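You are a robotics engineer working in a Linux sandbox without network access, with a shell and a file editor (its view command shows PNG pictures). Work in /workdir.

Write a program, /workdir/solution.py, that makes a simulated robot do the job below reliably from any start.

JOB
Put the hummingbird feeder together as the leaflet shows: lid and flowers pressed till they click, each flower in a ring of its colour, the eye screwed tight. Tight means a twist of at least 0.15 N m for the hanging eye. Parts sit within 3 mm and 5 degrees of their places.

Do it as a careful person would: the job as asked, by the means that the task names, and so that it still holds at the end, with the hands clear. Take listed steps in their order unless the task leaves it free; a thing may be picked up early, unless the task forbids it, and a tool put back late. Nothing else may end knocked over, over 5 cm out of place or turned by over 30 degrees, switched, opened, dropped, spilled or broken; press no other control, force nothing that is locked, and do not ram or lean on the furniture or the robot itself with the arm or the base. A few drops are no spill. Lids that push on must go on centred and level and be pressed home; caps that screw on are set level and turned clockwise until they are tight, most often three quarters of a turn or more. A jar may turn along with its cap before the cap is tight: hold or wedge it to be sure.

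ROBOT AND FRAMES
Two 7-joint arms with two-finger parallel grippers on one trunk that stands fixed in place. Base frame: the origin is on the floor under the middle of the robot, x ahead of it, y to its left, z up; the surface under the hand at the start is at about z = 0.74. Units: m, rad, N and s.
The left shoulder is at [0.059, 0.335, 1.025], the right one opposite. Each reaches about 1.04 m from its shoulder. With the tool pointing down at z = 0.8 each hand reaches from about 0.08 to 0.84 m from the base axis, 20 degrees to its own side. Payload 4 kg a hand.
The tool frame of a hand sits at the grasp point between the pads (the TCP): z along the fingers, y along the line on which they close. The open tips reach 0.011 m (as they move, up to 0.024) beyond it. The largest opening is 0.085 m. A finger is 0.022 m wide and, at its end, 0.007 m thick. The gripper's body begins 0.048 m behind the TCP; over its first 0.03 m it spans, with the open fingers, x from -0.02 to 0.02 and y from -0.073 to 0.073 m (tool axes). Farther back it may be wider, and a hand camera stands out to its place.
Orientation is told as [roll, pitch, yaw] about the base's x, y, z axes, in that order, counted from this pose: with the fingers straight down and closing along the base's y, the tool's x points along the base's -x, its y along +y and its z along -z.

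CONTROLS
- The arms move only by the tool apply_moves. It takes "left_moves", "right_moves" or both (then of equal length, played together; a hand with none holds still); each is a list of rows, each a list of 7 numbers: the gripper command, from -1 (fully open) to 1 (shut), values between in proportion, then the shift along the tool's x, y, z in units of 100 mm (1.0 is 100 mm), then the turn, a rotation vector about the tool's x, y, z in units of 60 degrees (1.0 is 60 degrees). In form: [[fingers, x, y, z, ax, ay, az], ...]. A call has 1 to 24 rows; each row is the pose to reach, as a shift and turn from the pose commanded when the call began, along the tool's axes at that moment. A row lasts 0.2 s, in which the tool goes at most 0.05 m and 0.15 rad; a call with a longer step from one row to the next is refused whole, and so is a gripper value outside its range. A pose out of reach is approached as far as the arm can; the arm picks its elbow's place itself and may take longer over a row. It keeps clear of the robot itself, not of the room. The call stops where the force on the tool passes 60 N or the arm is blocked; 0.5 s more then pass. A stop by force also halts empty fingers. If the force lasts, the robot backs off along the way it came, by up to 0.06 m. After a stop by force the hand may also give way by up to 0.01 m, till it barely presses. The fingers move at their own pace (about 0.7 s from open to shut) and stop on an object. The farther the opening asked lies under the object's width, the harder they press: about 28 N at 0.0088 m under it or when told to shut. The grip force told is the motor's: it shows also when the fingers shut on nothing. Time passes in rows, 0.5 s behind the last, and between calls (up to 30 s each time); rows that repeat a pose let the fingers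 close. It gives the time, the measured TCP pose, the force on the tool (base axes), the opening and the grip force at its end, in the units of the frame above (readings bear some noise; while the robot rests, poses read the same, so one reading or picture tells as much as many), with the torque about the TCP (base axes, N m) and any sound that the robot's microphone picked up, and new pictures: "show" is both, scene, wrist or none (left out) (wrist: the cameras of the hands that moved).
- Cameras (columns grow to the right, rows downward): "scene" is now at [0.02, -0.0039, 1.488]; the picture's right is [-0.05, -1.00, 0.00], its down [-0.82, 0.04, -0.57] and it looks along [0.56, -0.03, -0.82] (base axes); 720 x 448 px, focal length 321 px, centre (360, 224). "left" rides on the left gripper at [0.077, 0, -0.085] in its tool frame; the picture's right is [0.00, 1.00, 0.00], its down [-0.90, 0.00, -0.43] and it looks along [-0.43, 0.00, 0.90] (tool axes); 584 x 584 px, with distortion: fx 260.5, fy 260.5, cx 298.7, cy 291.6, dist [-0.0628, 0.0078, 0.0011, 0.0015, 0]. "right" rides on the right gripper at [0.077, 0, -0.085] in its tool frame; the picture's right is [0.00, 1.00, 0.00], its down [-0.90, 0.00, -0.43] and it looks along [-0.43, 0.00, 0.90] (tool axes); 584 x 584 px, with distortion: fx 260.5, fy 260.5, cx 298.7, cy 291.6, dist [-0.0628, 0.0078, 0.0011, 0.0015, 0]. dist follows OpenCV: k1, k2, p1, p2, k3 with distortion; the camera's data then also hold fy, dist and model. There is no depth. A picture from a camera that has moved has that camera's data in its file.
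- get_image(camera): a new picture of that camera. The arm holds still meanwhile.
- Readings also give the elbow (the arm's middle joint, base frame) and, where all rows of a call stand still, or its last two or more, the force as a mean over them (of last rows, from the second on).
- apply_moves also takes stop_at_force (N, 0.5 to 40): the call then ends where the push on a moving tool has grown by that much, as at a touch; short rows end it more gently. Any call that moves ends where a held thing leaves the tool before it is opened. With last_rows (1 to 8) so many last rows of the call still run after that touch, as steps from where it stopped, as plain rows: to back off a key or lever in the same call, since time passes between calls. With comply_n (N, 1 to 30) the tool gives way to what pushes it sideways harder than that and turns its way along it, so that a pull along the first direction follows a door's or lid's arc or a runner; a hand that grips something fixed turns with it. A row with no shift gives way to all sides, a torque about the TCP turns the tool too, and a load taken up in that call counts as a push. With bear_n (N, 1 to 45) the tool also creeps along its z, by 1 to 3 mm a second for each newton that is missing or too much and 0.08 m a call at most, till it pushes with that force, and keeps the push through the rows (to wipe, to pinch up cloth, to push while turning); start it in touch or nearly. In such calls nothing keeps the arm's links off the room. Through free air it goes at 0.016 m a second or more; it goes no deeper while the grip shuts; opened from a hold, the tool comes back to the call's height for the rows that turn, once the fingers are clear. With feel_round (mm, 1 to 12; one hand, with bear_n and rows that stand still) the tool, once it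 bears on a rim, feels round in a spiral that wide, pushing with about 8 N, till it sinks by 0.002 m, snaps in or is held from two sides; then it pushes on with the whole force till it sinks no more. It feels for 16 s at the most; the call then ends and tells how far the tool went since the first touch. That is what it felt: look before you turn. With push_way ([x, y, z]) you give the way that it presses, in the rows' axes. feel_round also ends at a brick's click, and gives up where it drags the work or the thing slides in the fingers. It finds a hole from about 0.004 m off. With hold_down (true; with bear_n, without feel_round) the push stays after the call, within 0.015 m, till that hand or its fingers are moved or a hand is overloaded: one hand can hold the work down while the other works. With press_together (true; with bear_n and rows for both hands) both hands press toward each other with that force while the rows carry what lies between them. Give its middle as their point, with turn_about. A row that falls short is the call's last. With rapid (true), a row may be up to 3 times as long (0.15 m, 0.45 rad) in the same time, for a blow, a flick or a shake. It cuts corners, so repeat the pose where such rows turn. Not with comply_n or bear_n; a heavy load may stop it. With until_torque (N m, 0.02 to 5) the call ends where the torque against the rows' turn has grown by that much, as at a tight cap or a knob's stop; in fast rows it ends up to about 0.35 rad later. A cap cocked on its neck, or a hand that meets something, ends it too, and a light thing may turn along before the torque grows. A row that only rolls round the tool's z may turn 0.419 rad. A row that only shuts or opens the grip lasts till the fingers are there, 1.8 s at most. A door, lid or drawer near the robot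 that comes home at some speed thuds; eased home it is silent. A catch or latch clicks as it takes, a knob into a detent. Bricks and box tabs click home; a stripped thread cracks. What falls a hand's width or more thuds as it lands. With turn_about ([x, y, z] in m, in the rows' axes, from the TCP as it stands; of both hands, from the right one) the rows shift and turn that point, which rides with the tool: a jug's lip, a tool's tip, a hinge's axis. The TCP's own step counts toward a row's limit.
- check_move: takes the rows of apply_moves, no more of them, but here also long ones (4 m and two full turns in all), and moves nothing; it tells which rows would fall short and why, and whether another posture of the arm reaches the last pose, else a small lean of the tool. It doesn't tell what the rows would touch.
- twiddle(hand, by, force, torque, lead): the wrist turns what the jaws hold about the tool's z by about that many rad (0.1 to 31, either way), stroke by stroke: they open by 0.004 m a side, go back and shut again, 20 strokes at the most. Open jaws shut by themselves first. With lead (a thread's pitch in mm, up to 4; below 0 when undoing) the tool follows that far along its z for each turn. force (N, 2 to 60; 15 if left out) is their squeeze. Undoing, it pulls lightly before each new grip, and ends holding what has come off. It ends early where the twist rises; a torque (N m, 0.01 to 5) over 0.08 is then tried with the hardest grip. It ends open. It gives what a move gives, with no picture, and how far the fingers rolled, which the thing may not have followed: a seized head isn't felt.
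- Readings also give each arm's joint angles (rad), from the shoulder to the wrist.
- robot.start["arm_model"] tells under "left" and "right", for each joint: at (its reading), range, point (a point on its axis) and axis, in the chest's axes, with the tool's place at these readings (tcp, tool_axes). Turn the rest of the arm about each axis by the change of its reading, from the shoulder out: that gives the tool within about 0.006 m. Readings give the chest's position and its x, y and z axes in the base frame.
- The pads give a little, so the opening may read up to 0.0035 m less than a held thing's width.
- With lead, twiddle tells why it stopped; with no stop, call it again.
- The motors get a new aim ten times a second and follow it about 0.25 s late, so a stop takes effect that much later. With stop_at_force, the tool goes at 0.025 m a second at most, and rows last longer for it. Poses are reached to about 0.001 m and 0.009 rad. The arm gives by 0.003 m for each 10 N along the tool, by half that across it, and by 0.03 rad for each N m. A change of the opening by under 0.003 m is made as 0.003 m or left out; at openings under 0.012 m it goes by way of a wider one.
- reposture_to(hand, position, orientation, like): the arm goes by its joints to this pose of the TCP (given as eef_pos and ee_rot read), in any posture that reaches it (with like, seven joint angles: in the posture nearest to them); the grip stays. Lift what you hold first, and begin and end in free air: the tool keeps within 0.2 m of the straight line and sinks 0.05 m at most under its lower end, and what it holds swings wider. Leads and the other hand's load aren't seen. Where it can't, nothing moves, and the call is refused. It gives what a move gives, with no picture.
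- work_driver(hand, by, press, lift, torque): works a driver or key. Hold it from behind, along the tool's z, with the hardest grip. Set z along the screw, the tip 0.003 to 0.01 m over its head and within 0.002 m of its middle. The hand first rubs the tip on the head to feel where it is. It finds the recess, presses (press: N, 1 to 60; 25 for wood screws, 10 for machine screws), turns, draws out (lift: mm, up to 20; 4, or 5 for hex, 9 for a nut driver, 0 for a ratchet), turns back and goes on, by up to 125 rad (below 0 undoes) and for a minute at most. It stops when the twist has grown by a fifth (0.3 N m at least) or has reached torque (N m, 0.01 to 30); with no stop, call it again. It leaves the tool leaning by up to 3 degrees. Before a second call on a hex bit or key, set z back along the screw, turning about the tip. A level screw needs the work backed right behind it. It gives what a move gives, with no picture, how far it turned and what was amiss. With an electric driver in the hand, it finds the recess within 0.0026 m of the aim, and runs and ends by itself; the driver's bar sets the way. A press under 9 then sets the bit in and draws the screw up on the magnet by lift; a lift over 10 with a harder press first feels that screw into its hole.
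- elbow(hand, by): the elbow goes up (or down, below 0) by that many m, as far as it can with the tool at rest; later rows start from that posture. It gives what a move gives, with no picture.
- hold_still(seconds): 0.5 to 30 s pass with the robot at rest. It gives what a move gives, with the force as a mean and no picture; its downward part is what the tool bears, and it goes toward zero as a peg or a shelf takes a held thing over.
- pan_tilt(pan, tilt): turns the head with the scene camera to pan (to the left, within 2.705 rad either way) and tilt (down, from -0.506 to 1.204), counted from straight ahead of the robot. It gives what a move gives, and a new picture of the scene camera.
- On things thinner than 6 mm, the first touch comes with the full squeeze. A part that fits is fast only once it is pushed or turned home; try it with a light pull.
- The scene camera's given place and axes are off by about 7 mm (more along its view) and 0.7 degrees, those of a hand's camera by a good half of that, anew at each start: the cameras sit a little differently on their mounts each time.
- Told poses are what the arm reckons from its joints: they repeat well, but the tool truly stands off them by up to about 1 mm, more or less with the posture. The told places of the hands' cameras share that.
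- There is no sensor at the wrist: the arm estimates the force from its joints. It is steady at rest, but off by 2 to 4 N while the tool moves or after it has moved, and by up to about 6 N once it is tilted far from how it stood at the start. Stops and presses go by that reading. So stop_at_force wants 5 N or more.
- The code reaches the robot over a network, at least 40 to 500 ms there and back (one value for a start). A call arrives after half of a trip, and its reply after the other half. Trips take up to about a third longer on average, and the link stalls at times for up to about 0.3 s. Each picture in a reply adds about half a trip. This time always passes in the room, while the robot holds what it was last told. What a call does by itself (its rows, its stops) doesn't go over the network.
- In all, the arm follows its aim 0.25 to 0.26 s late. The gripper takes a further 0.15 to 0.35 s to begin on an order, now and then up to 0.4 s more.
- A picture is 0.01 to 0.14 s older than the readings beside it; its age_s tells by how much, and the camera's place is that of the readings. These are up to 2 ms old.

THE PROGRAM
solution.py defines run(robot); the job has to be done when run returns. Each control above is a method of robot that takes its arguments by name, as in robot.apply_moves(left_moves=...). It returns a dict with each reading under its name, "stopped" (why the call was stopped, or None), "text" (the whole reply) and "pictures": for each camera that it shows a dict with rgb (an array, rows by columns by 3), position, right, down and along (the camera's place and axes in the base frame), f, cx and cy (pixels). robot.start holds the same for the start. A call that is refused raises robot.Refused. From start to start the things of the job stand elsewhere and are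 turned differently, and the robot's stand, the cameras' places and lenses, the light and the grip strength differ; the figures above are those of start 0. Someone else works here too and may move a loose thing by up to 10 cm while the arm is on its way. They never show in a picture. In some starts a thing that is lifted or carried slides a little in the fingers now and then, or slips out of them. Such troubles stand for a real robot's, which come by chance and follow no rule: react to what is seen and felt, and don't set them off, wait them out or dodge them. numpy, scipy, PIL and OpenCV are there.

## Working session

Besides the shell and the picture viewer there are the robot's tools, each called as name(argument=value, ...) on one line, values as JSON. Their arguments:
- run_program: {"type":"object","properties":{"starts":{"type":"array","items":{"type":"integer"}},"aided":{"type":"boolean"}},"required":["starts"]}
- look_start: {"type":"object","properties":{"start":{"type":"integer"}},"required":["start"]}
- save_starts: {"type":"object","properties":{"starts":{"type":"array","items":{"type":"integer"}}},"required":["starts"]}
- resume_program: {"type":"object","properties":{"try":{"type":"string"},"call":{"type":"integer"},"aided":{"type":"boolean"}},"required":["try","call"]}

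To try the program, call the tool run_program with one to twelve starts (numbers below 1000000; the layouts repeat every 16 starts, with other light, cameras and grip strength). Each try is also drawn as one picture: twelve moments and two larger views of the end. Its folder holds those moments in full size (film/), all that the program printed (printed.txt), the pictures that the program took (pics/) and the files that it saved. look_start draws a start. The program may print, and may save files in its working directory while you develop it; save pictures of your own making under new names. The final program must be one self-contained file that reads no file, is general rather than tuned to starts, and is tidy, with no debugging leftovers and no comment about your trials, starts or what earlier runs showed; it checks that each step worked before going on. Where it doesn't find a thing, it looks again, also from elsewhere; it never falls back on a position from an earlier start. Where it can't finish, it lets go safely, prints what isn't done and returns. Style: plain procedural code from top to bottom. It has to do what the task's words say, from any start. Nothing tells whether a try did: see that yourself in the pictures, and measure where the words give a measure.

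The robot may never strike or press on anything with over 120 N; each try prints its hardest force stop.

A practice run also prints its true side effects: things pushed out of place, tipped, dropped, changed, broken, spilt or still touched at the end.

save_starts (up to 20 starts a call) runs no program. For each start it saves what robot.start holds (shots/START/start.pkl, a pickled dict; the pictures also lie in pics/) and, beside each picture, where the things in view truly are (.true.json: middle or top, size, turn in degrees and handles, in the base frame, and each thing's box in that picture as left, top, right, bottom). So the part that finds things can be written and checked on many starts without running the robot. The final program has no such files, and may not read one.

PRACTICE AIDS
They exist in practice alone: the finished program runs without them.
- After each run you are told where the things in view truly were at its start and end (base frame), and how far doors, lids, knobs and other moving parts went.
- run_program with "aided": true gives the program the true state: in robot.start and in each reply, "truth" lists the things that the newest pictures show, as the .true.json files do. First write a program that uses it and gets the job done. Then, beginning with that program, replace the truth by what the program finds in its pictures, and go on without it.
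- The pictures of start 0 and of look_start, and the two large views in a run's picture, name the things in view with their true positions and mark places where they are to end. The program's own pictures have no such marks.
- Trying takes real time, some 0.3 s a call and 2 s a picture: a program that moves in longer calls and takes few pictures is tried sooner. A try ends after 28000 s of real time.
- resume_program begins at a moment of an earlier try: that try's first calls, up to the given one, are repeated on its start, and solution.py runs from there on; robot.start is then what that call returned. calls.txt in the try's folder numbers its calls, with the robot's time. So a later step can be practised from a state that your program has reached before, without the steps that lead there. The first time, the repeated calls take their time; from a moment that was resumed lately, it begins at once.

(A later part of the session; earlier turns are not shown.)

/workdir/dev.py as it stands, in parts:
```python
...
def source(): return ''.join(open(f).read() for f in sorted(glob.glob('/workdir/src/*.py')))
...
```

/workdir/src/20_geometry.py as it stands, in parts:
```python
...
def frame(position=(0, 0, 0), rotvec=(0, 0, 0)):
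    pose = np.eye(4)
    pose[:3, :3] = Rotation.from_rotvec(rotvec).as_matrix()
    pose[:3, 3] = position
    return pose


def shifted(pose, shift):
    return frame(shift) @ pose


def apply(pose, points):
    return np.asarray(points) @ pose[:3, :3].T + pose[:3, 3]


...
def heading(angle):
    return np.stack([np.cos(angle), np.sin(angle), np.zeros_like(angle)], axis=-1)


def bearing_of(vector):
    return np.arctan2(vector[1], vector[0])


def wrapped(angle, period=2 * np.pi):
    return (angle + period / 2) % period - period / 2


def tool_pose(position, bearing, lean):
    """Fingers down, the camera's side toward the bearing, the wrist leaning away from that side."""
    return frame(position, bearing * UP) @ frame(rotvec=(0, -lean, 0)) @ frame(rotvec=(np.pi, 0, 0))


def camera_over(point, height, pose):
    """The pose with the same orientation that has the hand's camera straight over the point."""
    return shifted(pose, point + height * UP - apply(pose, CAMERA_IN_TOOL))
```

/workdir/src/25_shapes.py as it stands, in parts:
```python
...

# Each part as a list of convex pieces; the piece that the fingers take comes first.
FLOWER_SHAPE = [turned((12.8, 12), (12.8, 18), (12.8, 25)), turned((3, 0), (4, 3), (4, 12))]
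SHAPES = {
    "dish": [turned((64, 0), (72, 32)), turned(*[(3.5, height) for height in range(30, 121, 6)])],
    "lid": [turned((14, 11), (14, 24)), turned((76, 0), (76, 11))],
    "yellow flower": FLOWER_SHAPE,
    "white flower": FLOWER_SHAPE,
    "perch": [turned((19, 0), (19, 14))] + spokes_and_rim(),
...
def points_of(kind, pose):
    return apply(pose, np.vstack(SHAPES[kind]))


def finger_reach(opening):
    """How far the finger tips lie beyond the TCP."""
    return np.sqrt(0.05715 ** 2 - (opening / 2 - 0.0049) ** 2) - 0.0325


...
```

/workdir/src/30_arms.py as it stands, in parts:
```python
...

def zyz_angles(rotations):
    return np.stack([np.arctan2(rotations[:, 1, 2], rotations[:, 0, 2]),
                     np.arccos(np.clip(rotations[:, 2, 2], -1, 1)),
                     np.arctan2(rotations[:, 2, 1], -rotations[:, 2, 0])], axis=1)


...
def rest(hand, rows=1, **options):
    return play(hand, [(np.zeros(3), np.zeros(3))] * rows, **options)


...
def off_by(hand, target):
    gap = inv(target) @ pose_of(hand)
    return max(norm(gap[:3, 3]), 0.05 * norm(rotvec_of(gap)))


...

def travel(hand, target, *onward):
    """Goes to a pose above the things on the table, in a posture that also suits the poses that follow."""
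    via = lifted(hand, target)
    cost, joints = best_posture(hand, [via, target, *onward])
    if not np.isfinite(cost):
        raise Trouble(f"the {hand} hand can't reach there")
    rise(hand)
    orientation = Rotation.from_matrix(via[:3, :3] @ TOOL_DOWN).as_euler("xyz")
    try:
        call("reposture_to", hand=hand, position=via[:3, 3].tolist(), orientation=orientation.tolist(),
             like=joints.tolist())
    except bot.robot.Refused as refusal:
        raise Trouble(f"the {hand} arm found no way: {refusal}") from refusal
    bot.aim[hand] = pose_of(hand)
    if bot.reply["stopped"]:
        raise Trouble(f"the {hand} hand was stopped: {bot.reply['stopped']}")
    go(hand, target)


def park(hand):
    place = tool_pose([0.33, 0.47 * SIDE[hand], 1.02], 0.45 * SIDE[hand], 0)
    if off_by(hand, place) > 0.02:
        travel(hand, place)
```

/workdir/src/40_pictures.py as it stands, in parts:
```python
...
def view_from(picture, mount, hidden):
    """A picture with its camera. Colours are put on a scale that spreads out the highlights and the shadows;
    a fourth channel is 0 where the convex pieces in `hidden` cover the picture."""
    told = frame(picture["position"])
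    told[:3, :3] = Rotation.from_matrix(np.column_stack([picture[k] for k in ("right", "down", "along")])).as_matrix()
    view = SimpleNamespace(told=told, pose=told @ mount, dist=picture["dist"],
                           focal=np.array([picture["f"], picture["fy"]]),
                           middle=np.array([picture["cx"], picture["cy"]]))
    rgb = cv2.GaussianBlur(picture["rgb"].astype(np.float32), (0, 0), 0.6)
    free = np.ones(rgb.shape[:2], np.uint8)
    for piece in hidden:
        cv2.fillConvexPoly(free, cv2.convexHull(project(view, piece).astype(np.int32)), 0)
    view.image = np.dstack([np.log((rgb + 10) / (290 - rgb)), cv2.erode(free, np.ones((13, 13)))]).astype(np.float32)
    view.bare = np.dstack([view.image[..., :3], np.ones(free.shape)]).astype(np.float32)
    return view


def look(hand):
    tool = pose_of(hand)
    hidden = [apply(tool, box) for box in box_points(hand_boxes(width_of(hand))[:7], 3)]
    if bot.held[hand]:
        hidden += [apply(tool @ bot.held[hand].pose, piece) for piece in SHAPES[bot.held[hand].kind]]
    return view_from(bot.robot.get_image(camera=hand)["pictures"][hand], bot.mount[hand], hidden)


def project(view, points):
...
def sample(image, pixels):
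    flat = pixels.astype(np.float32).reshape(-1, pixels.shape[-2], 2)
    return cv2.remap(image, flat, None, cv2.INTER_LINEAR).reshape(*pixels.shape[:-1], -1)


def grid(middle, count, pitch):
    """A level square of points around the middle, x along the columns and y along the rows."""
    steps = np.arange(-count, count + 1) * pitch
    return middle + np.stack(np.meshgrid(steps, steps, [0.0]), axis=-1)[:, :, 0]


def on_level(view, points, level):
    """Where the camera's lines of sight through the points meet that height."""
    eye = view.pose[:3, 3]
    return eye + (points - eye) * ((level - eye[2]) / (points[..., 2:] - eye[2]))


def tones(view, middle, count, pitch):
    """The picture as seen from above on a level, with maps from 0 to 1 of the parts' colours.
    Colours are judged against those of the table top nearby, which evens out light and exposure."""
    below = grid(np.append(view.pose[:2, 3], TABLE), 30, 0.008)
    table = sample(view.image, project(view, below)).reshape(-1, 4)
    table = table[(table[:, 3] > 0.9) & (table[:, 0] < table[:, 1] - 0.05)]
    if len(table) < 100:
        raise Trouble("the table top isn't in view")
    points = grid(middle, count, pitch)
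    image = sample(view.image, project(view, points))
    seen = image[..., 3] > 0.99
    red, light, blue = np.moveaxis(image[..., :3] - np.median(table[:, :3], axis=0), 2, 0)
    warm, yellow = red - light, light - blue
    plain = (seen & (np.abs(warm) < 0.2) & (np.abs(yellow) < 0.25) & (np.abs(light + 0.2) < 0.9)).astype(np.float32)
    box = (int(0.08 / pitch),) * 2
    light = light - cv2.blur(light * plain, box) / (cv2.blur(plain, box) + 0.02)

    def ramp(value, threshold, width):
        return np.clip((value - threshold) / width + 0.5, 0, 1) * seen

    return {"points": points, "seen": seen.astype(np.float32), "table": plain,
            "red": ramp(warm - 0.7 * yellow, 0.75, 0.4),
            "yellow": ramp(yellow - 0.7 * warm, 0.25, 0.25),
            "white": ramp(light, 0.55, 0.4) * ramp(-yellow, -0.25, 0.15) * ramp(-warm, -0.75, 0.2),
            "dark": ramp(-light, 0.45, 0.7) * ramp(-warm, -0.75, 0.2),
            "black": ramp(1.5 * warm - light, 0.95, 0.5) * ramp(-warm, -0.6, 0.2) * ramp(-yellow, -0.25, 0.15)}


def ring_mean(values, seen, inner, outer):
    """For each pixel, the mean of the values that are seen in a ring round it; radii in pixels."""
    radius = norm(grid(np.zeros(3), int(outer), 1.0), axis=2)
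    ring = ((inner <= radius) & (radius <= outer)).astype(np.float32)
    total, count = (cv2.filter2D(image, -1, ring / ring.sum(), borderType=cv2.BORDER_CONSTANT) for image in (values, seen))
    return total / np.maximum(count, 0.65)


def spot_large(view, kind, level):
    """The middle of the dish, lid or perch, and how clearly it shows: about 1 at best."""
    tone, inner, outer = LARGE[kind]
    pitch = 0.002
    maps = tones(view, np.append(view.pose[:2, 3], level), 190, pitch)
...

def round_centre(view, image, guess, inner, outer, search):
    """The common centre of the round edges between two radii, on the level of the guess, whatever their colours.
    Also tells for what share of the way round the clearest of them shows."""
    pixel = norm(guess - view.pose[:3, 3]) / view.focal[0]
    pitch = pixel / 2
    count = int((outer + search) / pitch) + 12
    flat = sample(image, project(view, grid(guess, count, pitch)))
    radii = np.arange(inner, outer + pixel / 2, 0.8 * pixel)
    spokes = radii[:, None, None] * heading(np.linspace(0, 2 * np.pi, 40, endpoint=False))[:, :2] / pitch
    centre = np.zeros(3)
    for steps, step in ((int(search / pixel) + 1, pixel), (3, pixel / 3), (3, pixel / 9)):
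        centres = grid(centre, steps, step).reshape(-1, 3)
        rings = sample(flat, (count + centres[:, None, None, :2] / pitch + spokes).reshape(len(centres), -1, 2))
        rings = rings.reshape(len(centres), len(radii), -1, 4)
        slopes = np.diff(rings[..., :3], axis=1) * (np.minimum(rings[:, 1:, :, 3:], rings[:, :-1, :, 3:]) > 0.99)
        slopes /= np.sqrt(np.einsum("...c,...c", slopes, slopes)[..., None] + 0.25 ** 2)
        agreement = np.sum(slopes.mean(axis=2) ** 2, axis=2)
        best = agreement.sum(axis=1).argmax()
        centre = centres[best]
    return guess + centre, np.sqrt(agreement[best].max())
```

View /workdir/pics/a.png

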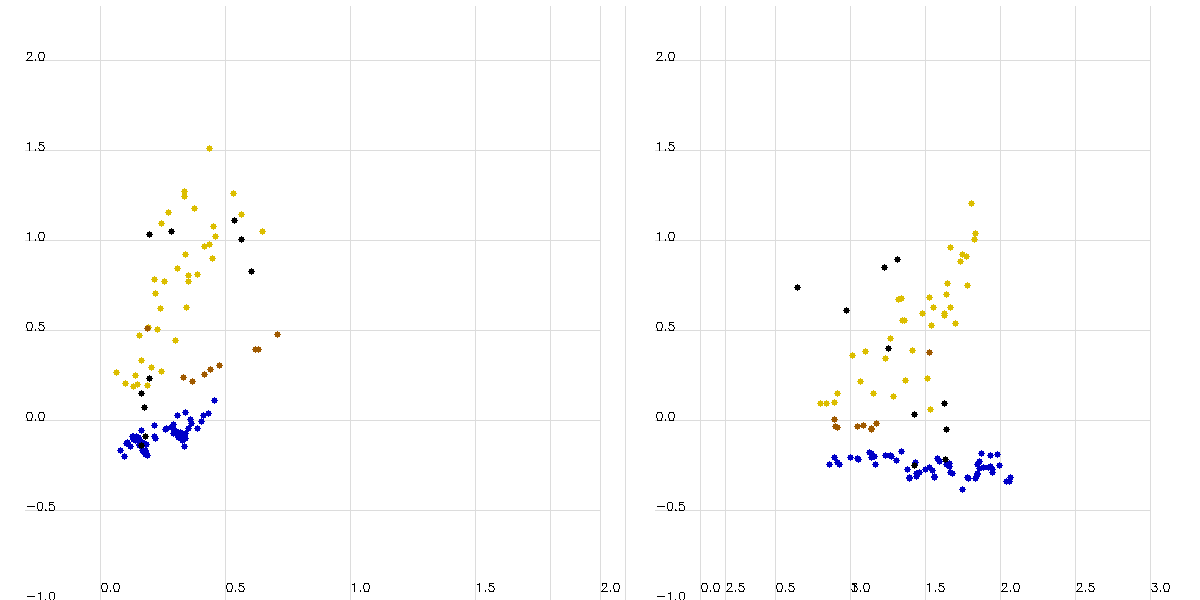

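```bash
cd /workdir; cat > src/10_head.py <<'E'
"""Puts the hummingbird feeder together as its leaflet shows.

Order: lid, yellow flowers, white flowers, perch ring, spacer tube, ant moat, hanging eye.
Poses are 4x4 matrices in the base frame. A part's own frame has its origin in the middle
of its foot and its z along the axis that stands upright in the finished feeder.
"""
from itertools import product
from types import SimpleNamespace

import cv2
import numpy as np
from numpy.linalg import inv, norm
from scipy.optimize import least_squares, minimize
from scipy.spatial.transform import Rotation

HANDS = ("left", "right")
SIDE = {"left": 1.0, "right": -1.0}
OTHER = {"left": "right", "right": "left"}
UP = np.array([0.0, 0.0, 1.0])
TOOL_DOWN = np.diag([-1.0, 1.0, -1.0])
THIRD, SIXTH = 2 * np.pi / 3, np.pi / 3
ALL_ROUND = np.radians(np.arange(0, 360, 15))

# The robot.
UPPER_ARM, FOREARM, WRIST_TO_TCP = 0.4208, 0.3143, 0.3095
JOINT_LIMITS = np.array([3.05, 2.19, 3.05, 2.53, 3.05, 2.04, 3.05])
REACH = 0.715
FULL_OPENING = 0.085
CAMERA_IN_TOOL = np.array([0.077, 0.0, -0.085])
FULL_LEAN = 0.68  # at this lean the hand's camera looks straight down on what the fingers hold
TRAVEL_Z = 1.0
LOOKING_Z = 1.025  # the camera's height for a close look, with the hand clear of everything

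# The feeder.
TABLE = 0.74
ROD_TOP = TABLE + 0.12
PORT_CIRCLE = 0.05
THREAD_PITCH = 0.00115
TIGHT = 0.45
# Round edges that can be measured from above: their height on the part, and the radii between which they lie.
RING, DOT, DISH_RIM = (0.011, 0.0085, 0.012), (0.023, 0.0005, 0.0035), (0.032, 0.069, 0.075)
# The large parts as seen from above: their tone, its height, and the radii between which it lies.
LARGE = {"dish": ("white", 0.028, 0.03, 0.072), "lid": ("red", 0.011, 0.03, 0.075),
         "perch": ("dark", 0.004, 0.092, 0.099)}

# For each part: its tone and a round edge on top; the width that the fingers take, the height of their lowest
# corner and the ways they may face; the height of its seat over the table and how far above that it meets the rod
# or its hole; the force that clicks it home; and the tilts at which it can rest. A part that rests at a tilt with
# a grip given, as (height on its axis, width), is picked up there and passed to the other hand.
FLOWER = dict(mark=DOT, width=0.025, corner=0.0145, bearings=ALL_ROUND, seat=0.0245, entry=0.012, click=18,
              rests={0: None, 53: None, 90: (-0.0025, 0.008), 180: (0.0025, 0.008)})
PARTS = {kind: SimpleNamespace(**facts) for kind, facts in {
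    "lid": dict(mark=(0.024, 0.0035, 0.0155), width=0.028, corner=0.013, bearings=ALL_ROUND,
                seat=0.026, entry=0.094, click=20),
    "yellow flower": dict(FLOWER, tone="yellow"),
    "white flower": dict(FLOWER, tone="white"),
    "perch": dict(mark=(0.014, 0.014, 0.0205), width=0.038, corner=0.002, bearings=SIXTH + THIRD * np.arange(3),
                  seat=0.0365, entry=0.0135, click=0),
    "spacer": dict(tone="black", mark=(0.035, 0.0035, 0.0105), width=0.018, corner=0.016, bearings=ALL_ROUND,
                   seat=0.05, entry=0.07, click=0, rests={0: None, 90: (0.0, 0.018)}),
    "moat": dict(tone="red", mark=(0.024, 0.025, 0.0295), width=0.056, corner=0.008, bearings=ALL_ROUND,
                 seat=0.085, entry=0.035, click=0, rests={0: None, 90: (-0.005, 0.056)}),
    "eye": dict(tone="yellow", mark=None, width=0.006, corner=0.024, bearings=np.array([0, np.pi]),
                seat=0.116, entry=0.004, click=0, rests={0: None, 108: (0.006, 0.026)}),
}.items()}
STEPS = ["lid"] + 3 * ["yellow flower"] + 3 * ["white flower"] + ["perch", "spacer", "moat", "eye"]
FLOWERS = ("yellow flower", "white flower")

bot = SimpleNamespace()


class Trouble(Exception):
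    """A step went wrong in a way that another attempt may put right."""


E
python3 - <<'E'
s=open('/workdir/src/20_geometry.py').read()
s=s.replace('''def apply(pose''','''def nudged(pose, change):
    """The pose after a shift and a turn about its own origin, both given along the base's axes."""
    return frame(pose[:3, 3] + change[:3], change[3:]) @ shifted(pose, -pose[:3, 3])


def apply(pose''')
s=s.replace('''def wrapped(''','''def tilt_of(pose):
    return np.arccos(np.clip(pose[2, 2], -1, 1))


def apart(a, b):
    """The level distance between two poses."""
    return norm(a[:2, 3] - b[:2, 3])


def wrapped(''')
s=s.replace('''def camera_over(point, height, pose):
    """The pose with the same orientation that has the hand's camera straight over the point."""
    return shifted(pose, point + height * UP - apply(pose, CAMERA_IN_TOOL))
''','''def camera_over(point, height, pose, back=0.0, left=0.0):
    """The pose with the same orientation that has the hand's camera at that height over the point,
    or drawn back from there toward the wrist, or to the left."""
    ahead = heading(bearing_of(pose[:3, 0]))
    camera = np.append(point[:2], height) - back * ahead + left * np.cross(UP, ahead)
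    return shifted(pose, camera - apply(pose, CAMERA_IN_TOOL))
''')
open('/workdir/src/20_geometry.py','w').write(s)

s=open('/workdir/src/25_shapes.py').read()
s=s.replace("# Each part as a list of convex pieces; the piece that the fingers take comes first.","# Each part as a list of convex pieces.")
s=s.replace('''def finger_reach(''','''def middle_of(kind, pose):
    points = points_of(kind, pose)
    return (points.min(axis=0) + points.max(axis=0)) / 2


def resting(kind, place, tilt=0.0, turn=0.0):
    """The pose of a part that rests at that tilt, with its middle over the place and its lowest point on it."""
    pose = frame(rotvec=turn * UP) @ frame(rotvec=(tilt, 0, 0))
    return shifted(pose, place - np.append(middle_of(kind, pose)[:2], points_of(kind, pose)[:, 2].min()))


def ports_of(lid, height):
    """The middles of the lid's six ports; the even ones have the yellow rings."""
    return apply(lid, PORT_CIRCLE * heading(SIXTH * np.arange(6)) + height * UP)


def finger_reach(''')
open('/workdir/src/25_shapes.py','w').write(s)

s=open('/workdir/src/30_arms.py').read()
s=s.replace('''def travel(hand, target, *onward):
    """Goes to a pose above the things on the table, in a posture that also suits the poses that follow."""
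''','''def travel(hand, target, *onward, alone=True):
    """Goes to a pose above the things on the table, in a posture that also suits the poses that follow."""
    if alone:
        park(OTHER[hand])
''')
s=s.replace('''    place = tool_pose([0.33, 0.47 * SIDE[hand], 1.02], 0.45 * SIDE[hand], 0)
    if off_by(hand, place) > 0.02:
        travel(hand, place)
''','''    place = tool_pose([0.3, 0.42 * SIDE[hand], 1.05], 0.35 * SIDE[hand], 0)
    if off_by(hand, place) > 0.02:
        travel(hand, place, alone=False)
''')
s=s.replace('''def zyz_angles(''','''def nearer_hand(point):
    return "left" if point[1] > -0.02 else "right"


def zyz_angles(''')
open('/workdir/src/30_arms.py','w').write(s)

s=open('/workdir/src/40_pictures.py').read()
a=s.index('def tones('); b=s.index('def round_centre(')
new='''def tones(view, middle, count, pitch):
    """The picture as seen from above on a level, with maps from 0 to 1 of the parts' colours.
    Colours are judged against those of the table top nearby, which evens out light and exposure."""
    below = grid(np.append(view.pose[:2, 3], TABLE), 30, 0.008)
    table = sample(view.image, project(view, below)).reshape(-1, 4)
    table = table[(table[:, 3] > 0.9) & (table[:, 0] < table[:, 1] - 0.05)]
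    if len(table) < 100:
        raise Trouble("the table top isn't in view")
    points = grid(middle, count, pitch)
    image = sample(view.image, project(view, points))
    seen = image[..., 3] > 0.99
    red, light, blue = np.moveaxis(image[..., :3] - np.median(table[:, :3], axis=0), 2, 0)
    warm, yellow = red - light, light - blue
    hue = yellow - 0.7 * warm
    plain = (seen & (np.abs(warm) < 0.2) & (np.abs(yellow) < 0.25) & (np.abs(light + 0.2) < 0.9)).astype(np.float32)
    box = (int(0.08 / pitch),) * 2
    light = light - cv2.blur(light * plain, box) / (cv2.blur(plain, box) + 0.02)

    def ramp(value, threshold, width):
        return np.clip((value - threshold) / width + 0.5, 0, 1) * seen

    bright = ramp(light, 0.55, 0.4) * ramp(-warm, -0.8, 0.2)
    return {"points": points, "seen": seen.astype(np.float32), "table": plain, "hue": hue, "light": light,
            "red": ramp(warm - 0.7 * yellow, 0.75, 0.4),
            "yellow": ramp(hue, 0.2, 0.2),
            "white": bright * ramp(-yellow, -0.18, 0.15),
            "bright": np.maximum(bright, ramp(hue, 0.2, 0.2)),
            "dark": ramp(-light, 0.45, 0.7) * ramp(-warm, -0.75, 0.2),
            "black": ramp(1.5 * warm - light, 0.95, 0.5) * ramp(-warm, -0.6, 0.2) * ramp(-yellow, -0.25, 0.15)}


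def ring_mean(values, seen, inner, outer):
    """For each pixel, the mean of the values that are seen in a ring round it; radii in pixels."""
    radius = norm(grid(np.zeros(3), int(outer), 1.0), axis=2)
    ring = ((inner <= radius) & (radius <= outer)).astype(np.float32)
    total, count = (cv2.filter2D(image, -1, ring / ring.sum(), borderType=cv2.BORDER_CONSTANT)
                    for image in (values, seen))
    return total / np.maximum(count, 0.65)


def spot_large(view, kind):
    """The place of the dish, lid or perch on the table, and how clearly it shows: about 1 at best."""
    tone, height, inner, outer = LARGE[kind]
    pitch = 0.002
    maps = tones(view, np.append(view.pose[:2, 3], TABLE + height), 190, pitch)
    score = ring_mean(maps[tone], maps["seen"], inner / pitch, outer / pitch)
    score -= ring_mean(maps[tone], maps["seen"], outer / pitch + 2, outer / pitch + 6)
    best = np.unravel_index(score.argmax(), score.shape)
    return maps["points"][best] - height * UP, score[best]


def spot_small(view):
    """The flowers, spacers, moats and eyes that the picture seems to show, as (kind, rough middle)."""
    pitch = 0.001
    maps = tones(view, np.append(view.pose[:2, 3], TABLE + 0.016), 300, pitch)
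    found = []
    for tone, thinnest in (("bright", 3), ("yellow", 3), ("white", 7), ("black", 7), ("red", 7)):
        mask = cv2.morphologyEx((maps[tone] > 0.5).astype(np.uint8), cv2.MORPH_OPEN,
                                cv2.getStructuringElement(cv2.MORPH_ELLIPSE, (thinnest, thinnest)))
        for outline in cv2.findContours(mask, cv2.RETR_LIST, cv2.CHAIN_APPROX_NONE)[0]:
            (column, row), radius = cv2.minEnclosingCircle(outline)
            area = -cv2.contourArea(outline, oriented=True)
            if not 4 < radius < 42 or area < 1.1 * radius ** 2:
                continue
            around = np.array([column, row]) + (radius + 5) * heading(np.linspace(0, 2 * np.pi, 36))[None, :, :2]
            outside = {name: sample(maps[name], around).mean() for name in ("seen", "table", "red", "white")}
            within = cv2.fillPoly(np.zeros_like(mask), [outline], 1) > 0
            inside = {name: maps[name][within].mean() for name in ("hue", "dark")}
            kind = small_kind(tone, radius, area, inside, outside)
            if kind and outside["seen"] > 0.85:
                found.append((kind, maps["points"][int(row), int(column)]))
    return found


def small_kind(tone, radius, area, inside, outside):
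    """What a patch of colour may be, from its size in mm and from what lies in it and round it."""
    if tone == "red":
        return "moat" if radius > 24 and outside["table"] > 0.4 else None
    if tone == "black":
        return "spacer" if radius < 27 and outside["table"] > 0.6 else None
    if outside["white"] > 0.4 or area < 330 or inside["hue"] < -0.55:
        return None
    if radius > 18 and inside["dark"] > 0.1 and inside["hue"] > 0:
        return "eye" if radius < 32 else None
    return flower_of(inside["hue"]) if radius < 23 else None


def flower_of(hue):
    return "yellow flower" if hue > -0.07 else "white flower"


'''
s=s[:a]+new+s[b:]
s=s.replace('def round_centre(view, image, guess, inner, outer, search):','def round_centre(view, guess, inner, outer, search):').replace("flat = sample(image, project(view, grid(guess, count, pitch)))","flat = sample(view.image, project(view, grid(guess, count, pitch)))")
s=s.replace('''    view.bare = np.dstack([view.image[..., :3], np.ones(free.shape)]).astype(np.float32)
''','')
s=s.replace('''def look(hand):
''','''def unmasked(view):
    return SimpleNamespace(**{**vars(view), "image": np.maximum(view.image, np.float32([-9, -9, -9, 1]))})


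def look(hand):
''')
open('/workdir/src/40_pictures.py','w').write(s)
E
cat > src/45_measuring.py <<'E'
# ---------------------------------------------------------------- measuring

def misses(pose, sightings):
    """By how many pixels a part in that pose misses its sightings, each a (view, point on the part, pixel)."""
    return np.array([project(view, apply(pose, point)) - pixel for view, point, pixel in sightings])


def adjusted(pose, sightings, leeway):
    """The pose that best explains the sightings, given how far it may shift along and turn about x, y and z."""
    def errors(shares):
        return np.append(misses(nudged(pose, shares * leeway), sightings), 0.3 * shares)

    return nudged(pose, least_squares(errors, np.zeros(6), loss="soft_l1", f_scale=0.5).x * leeway)


def sighting(view, pose, mark, offset=(0, 0, 0), search=0.005):
    """A round mark of a part that is roughly in that pose, as a list of one sighting; empty if it doesn't show."""
    height, inner, outer = mark
    point = offset + height * UP
    centre, clarity = round_centre(view, apply(pose, point), inner, outer, search)
    return [(view, point, project(view, centre))] if clarity > 0.5 else []


def rough_lid(view, level):
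    """The pose of a level lid at that height, up to a sixth of a turn, from the pattern of its rings or flowers."""
    pitch = 0.002
    maps = tones(view, np.append(view.pose[:2, 3], level + RING[0]), 140, pitch)
    red, seen = maps["red"], maps["seen"]
    ports = np.minimum(ring_mean(seen - red, seen, 2, 4.5), ring_mean(red, seen, 8, 10))
    best, pose = 0, None
    for turn in np.arange(0, SIXTH, 0.035):
        pattern = np.zeros((61, 61), np.float32)
        columns, rows, _ = np.rint(30 + ports_of(frame(rotvec=turn * UP), 0) / pitch).astype(int).T
        pattern[rows, columns] = 1
        score = cv2.filter2D(ports, -1, pattern, borderType=cv2.BORDER_CONSTANT)
        if score.max() > best:
            best, pose = score.max(), frame(maps["points"].reshape(-1, 3)[score.argmax()] - RING[0] * UP, turn * UP)
    if best < 2:
        raise Trouble("the lid isn't in view")
    return pose


def port_sightings(view, lid, flowers):
    """For each port that shows: the sighting of the dot of the flower in it, if there may be one, else of its ring."""
    found = {}
    for port, offset in enumerate(ports_of(np.eye(4), 0)):
        dot = sighting(view, lid, DOT, offset + (PARTS[FLOWERS[0]].seat - PARTS["lid"].seat) * UP) if flowers else []
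        for seen in dot or sighting(view, lid, RING, offset):
            found[port] = seen
    return found


def measure_lid(views, level, flowers, leeway):
    """The lid's pose with its x toward a yellow ring, and for each port that shows whether a flower sits in it."""
    lid = rough_lid(views[0], level)
    for _ in range(2):
        ports = [pair for view in views for pair in port_sightings(view, lid, flowers).items()]
        if len(ports) < 3:
            raise Trouble("too few of the lid's ports are in view")
        lid = adjusted(lid, [seen for _, seen in ports], leeway)
    ports = [(port, seen) for port, seen in ports if norm(misses(lid, [seen])) < 2]
    hues, filled = ([], []), {}
    for port, (view, point, _) in ports:
        colours = sample(view.image, project(view, apply(lid, point + 0.008 * heading(ALL_ROUND)))[None])[0]
        hues[port % 2].append(np.median(colours[:, 1] - colours[:, 2]))
        filled[port] = point[2] > RING[0]
    if len(filled) < 3 or not all(hues):
        raise Trouble("too few of the lid's ports are in view")
    first = int(np.mean(hues[1]) > np.mean(hues[0]))
    return lid @ frame(rotvec=first * SIXTH * UP), {(port - first) % 6: full for port, full in filled.items()}


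def measure_feeder(*views):
    """Brings what is known of the feeder up to date. Returns, for each port that shows, whether it is filled."""
    lid, filled = measure_lid(views, TABLE + PARTS["lid"].seat, True, np.array([0.02, 0.02, 0, 0, 0, 0.3]))
    thirds = int(np.rint(bearing_of((inv(lid) @ bot.feeder)[:3, 0]) / THIRD))
    bot.feeder = lid @ frame(rotvec=thirds * THIRD * UP)
    return {(port - 2 * thirds) % 6: full for port, full in filled.items()}


def measure_dish(view):
    place, clarity = spot_large(view, "dish")
    if clarity < 0.4:
        raise Trouble("the dish isn't in view")
    height, inner, outer = DISH_RIM
    return frame(round_centre(view, place + height * UP, inner, outer, 0.006)[0] - height * UP)


def measure_round(views, kind, pose, leeway):
    """The pose of an upright part from the round edges on its top; None if they don't show in every view."""
    seen = sum((sighting(view, pose, PARTS[kind].mark, search=0.008) for view in views), [])
    if len(seen) < len(views):
        return None
    pose = adjusted(pose, seen, leeway)
    return pose if np.abs(misses(pose, seen)).max() < 2.5 else None


def spoke_bearing(view, perch):
    """The bearing of one of the three spokes of the perch."""
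    angles = np.radians(np.arange(0, 360, 0.5))
    along = np.linspace(0.032, 0.088, 15)[:, None, None] * heading(angles) + perch[:3, 3] + 0.003 * UP
    on, left, right = (sample(view.image, project(view, along + side * heading(angles + np.pi / 2)))
                       for side in (0, 0.004, -0.004))
    seen = np.minimum(np.minimum(left, right), on)[..., 3] > 0.99
    ridge = np.minimum(norm((on - left)[..., :3], axis=2), norm((on - right)[..., :3], axis=2)) * seen
    score = np.minimum(ridge, 0.8).reshape(len(along), 3, -1).mean(axis=(0, 1))
    near = score.argmax() + np.arange(-8, 9)
    return np.radians(0.5) * np.average(near, weights=np.maximum(score[near % len(score)] - score.max() / 2, 0))


def silhouette(view, points, kind, pose):
    """The part in that pose as the view would show it, drawn on a level grid of points."""
    canvas = np.zeros(points.shape[:2], np.float32)
    corner, pitch = points[0, 0], points[0, 1, 0] - points[0, 0, 0]
    for piece in SHAPES[kind]:
        pixels = (on_level(view, apply(pose, piece), corner[2]) - corner)[:, :2] / pitch
        cv2.fillConvexPoly(canvas, cv2.convexHull(np.rint(pixels * 16).astype(np.int32)), 1.0, shift=4)
    return canvas


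def likeness(evidence, kind, pose, search=0):
    """How well the part's silhouettes match the evidence of the views, at shifts of up to so many pixels."""
    size = 0.012 + np.ptp(np.vstack(SHAPES[kind]), axis=0).max() * 0.6
    total = 0
    for view, points, shown in evidence:
        corner, pitch = points[0, 0], points[0, 1, 0] - points[0, 0, 0]
        half = int(size / pitch)
        middle = (on_level(view, middle_of(kind, pose), corner[2]) - corner)[:2] / pitch
        column, row = np.clip(np.rint(middle), half + search, len(points) - half - search - 1).astype(int)
        drawn = silhouette(view, points[row - half:row + half + 1, column - half:column + half + 1], kind, pose)
        half += search
        total += cv2.matchTemplate(shown[row - half:row + half + 1, column - half:column + half + 1], drawn,
                                   cv2.TM_CCOEFF_NORMED)
    return total / len(evidence)


def evidence_of(views, kind, place, pitch):
    """For each view: a level grid round the place, and how much each point of it looks like the part."""
    maps = [tones(view, place, int(0.095 / pitch), pitch) for view in views]
    return [(view, tone["points"], np.float32(tone[PARTS[kind].tone] + (tone["seen"] - tone["table"]) / 2))
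            for view, tone in zip(views, maps)]


def refined(evidence, kind, pose, leeway):
    """The pose nearby whose silhouettes match best, and how well: 1 at best."""
    steps = np.diag(leeway)[np.flatnonzero(leeway)]
    best = minimize(lambda shares: -likeness(evidence, kind, nudged(pose, shares @ steps)).max(), np.zeros(len(steps)),
                    method="Nelder-Mead", options={"initial_simplex": np.eye(len(steps) + 1, len(steps)),
                                                   "xatol": 0.05, "fatol": 0.002, "maxfev": 150})
    return nudged(pose, best.x @ steps), -best.fun


def match_small(views, kind, place):
    """How a small part near the place rests, if it is of that kind: its pose and how well that matches."""
    pitch, search = 0.001, 24
    rough = evidence_of(views, kind, np.append(place[:2], TABLE + 0.016), pitch)
    fine = evidence_of(views, kind, np.append(place[:2], TABLE + 0.016), pitch / 2)
    fits = []
    for tilt in PARTS[kind].rests:
        round_only = tilt % 180 == 0 and kind != "eye"
        starts = []
        for turn, level in product([0] if round_only else ALL_ROUND, TABLE + np.array([0, 0.012, 0.024, 0.036])):
            pose = resting(kind, np.append(place[:2], level), np.radians(tilt), turn)
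            score = likeness(rough, kind, pose, search)
            row, column = np.unravel_index(score.argmax(), score.shape)
            starts.append((score.max(), shifted(pose, pitch * np.array([column - search, row - search, 0]))))
        leeway = np.array([0.002, 0.002, 0.004, 0, 0, 0 if round_only else 0.12])
        pose, score = refined(fine, kind, max(starts, key=lambda start: start[0])[1], leeway)
        above = points_of(kind, pose)[:, 2].min() - TABLE
        if above < 0.003:
            pose, score = refined(fine, kind, shifted(pose, -above * UP), leeway * [1, 1, 0, 1, 1, 1])
        fits.append((pose, score - 0.015 * (above > 0.003) - 0.015 * (tilt > 0)))
    return max(fits, key=lambda fit: fit[1])


E
python3 -c "
from dev import *
exec(source()); print('ok')"
```

```text
ok
```

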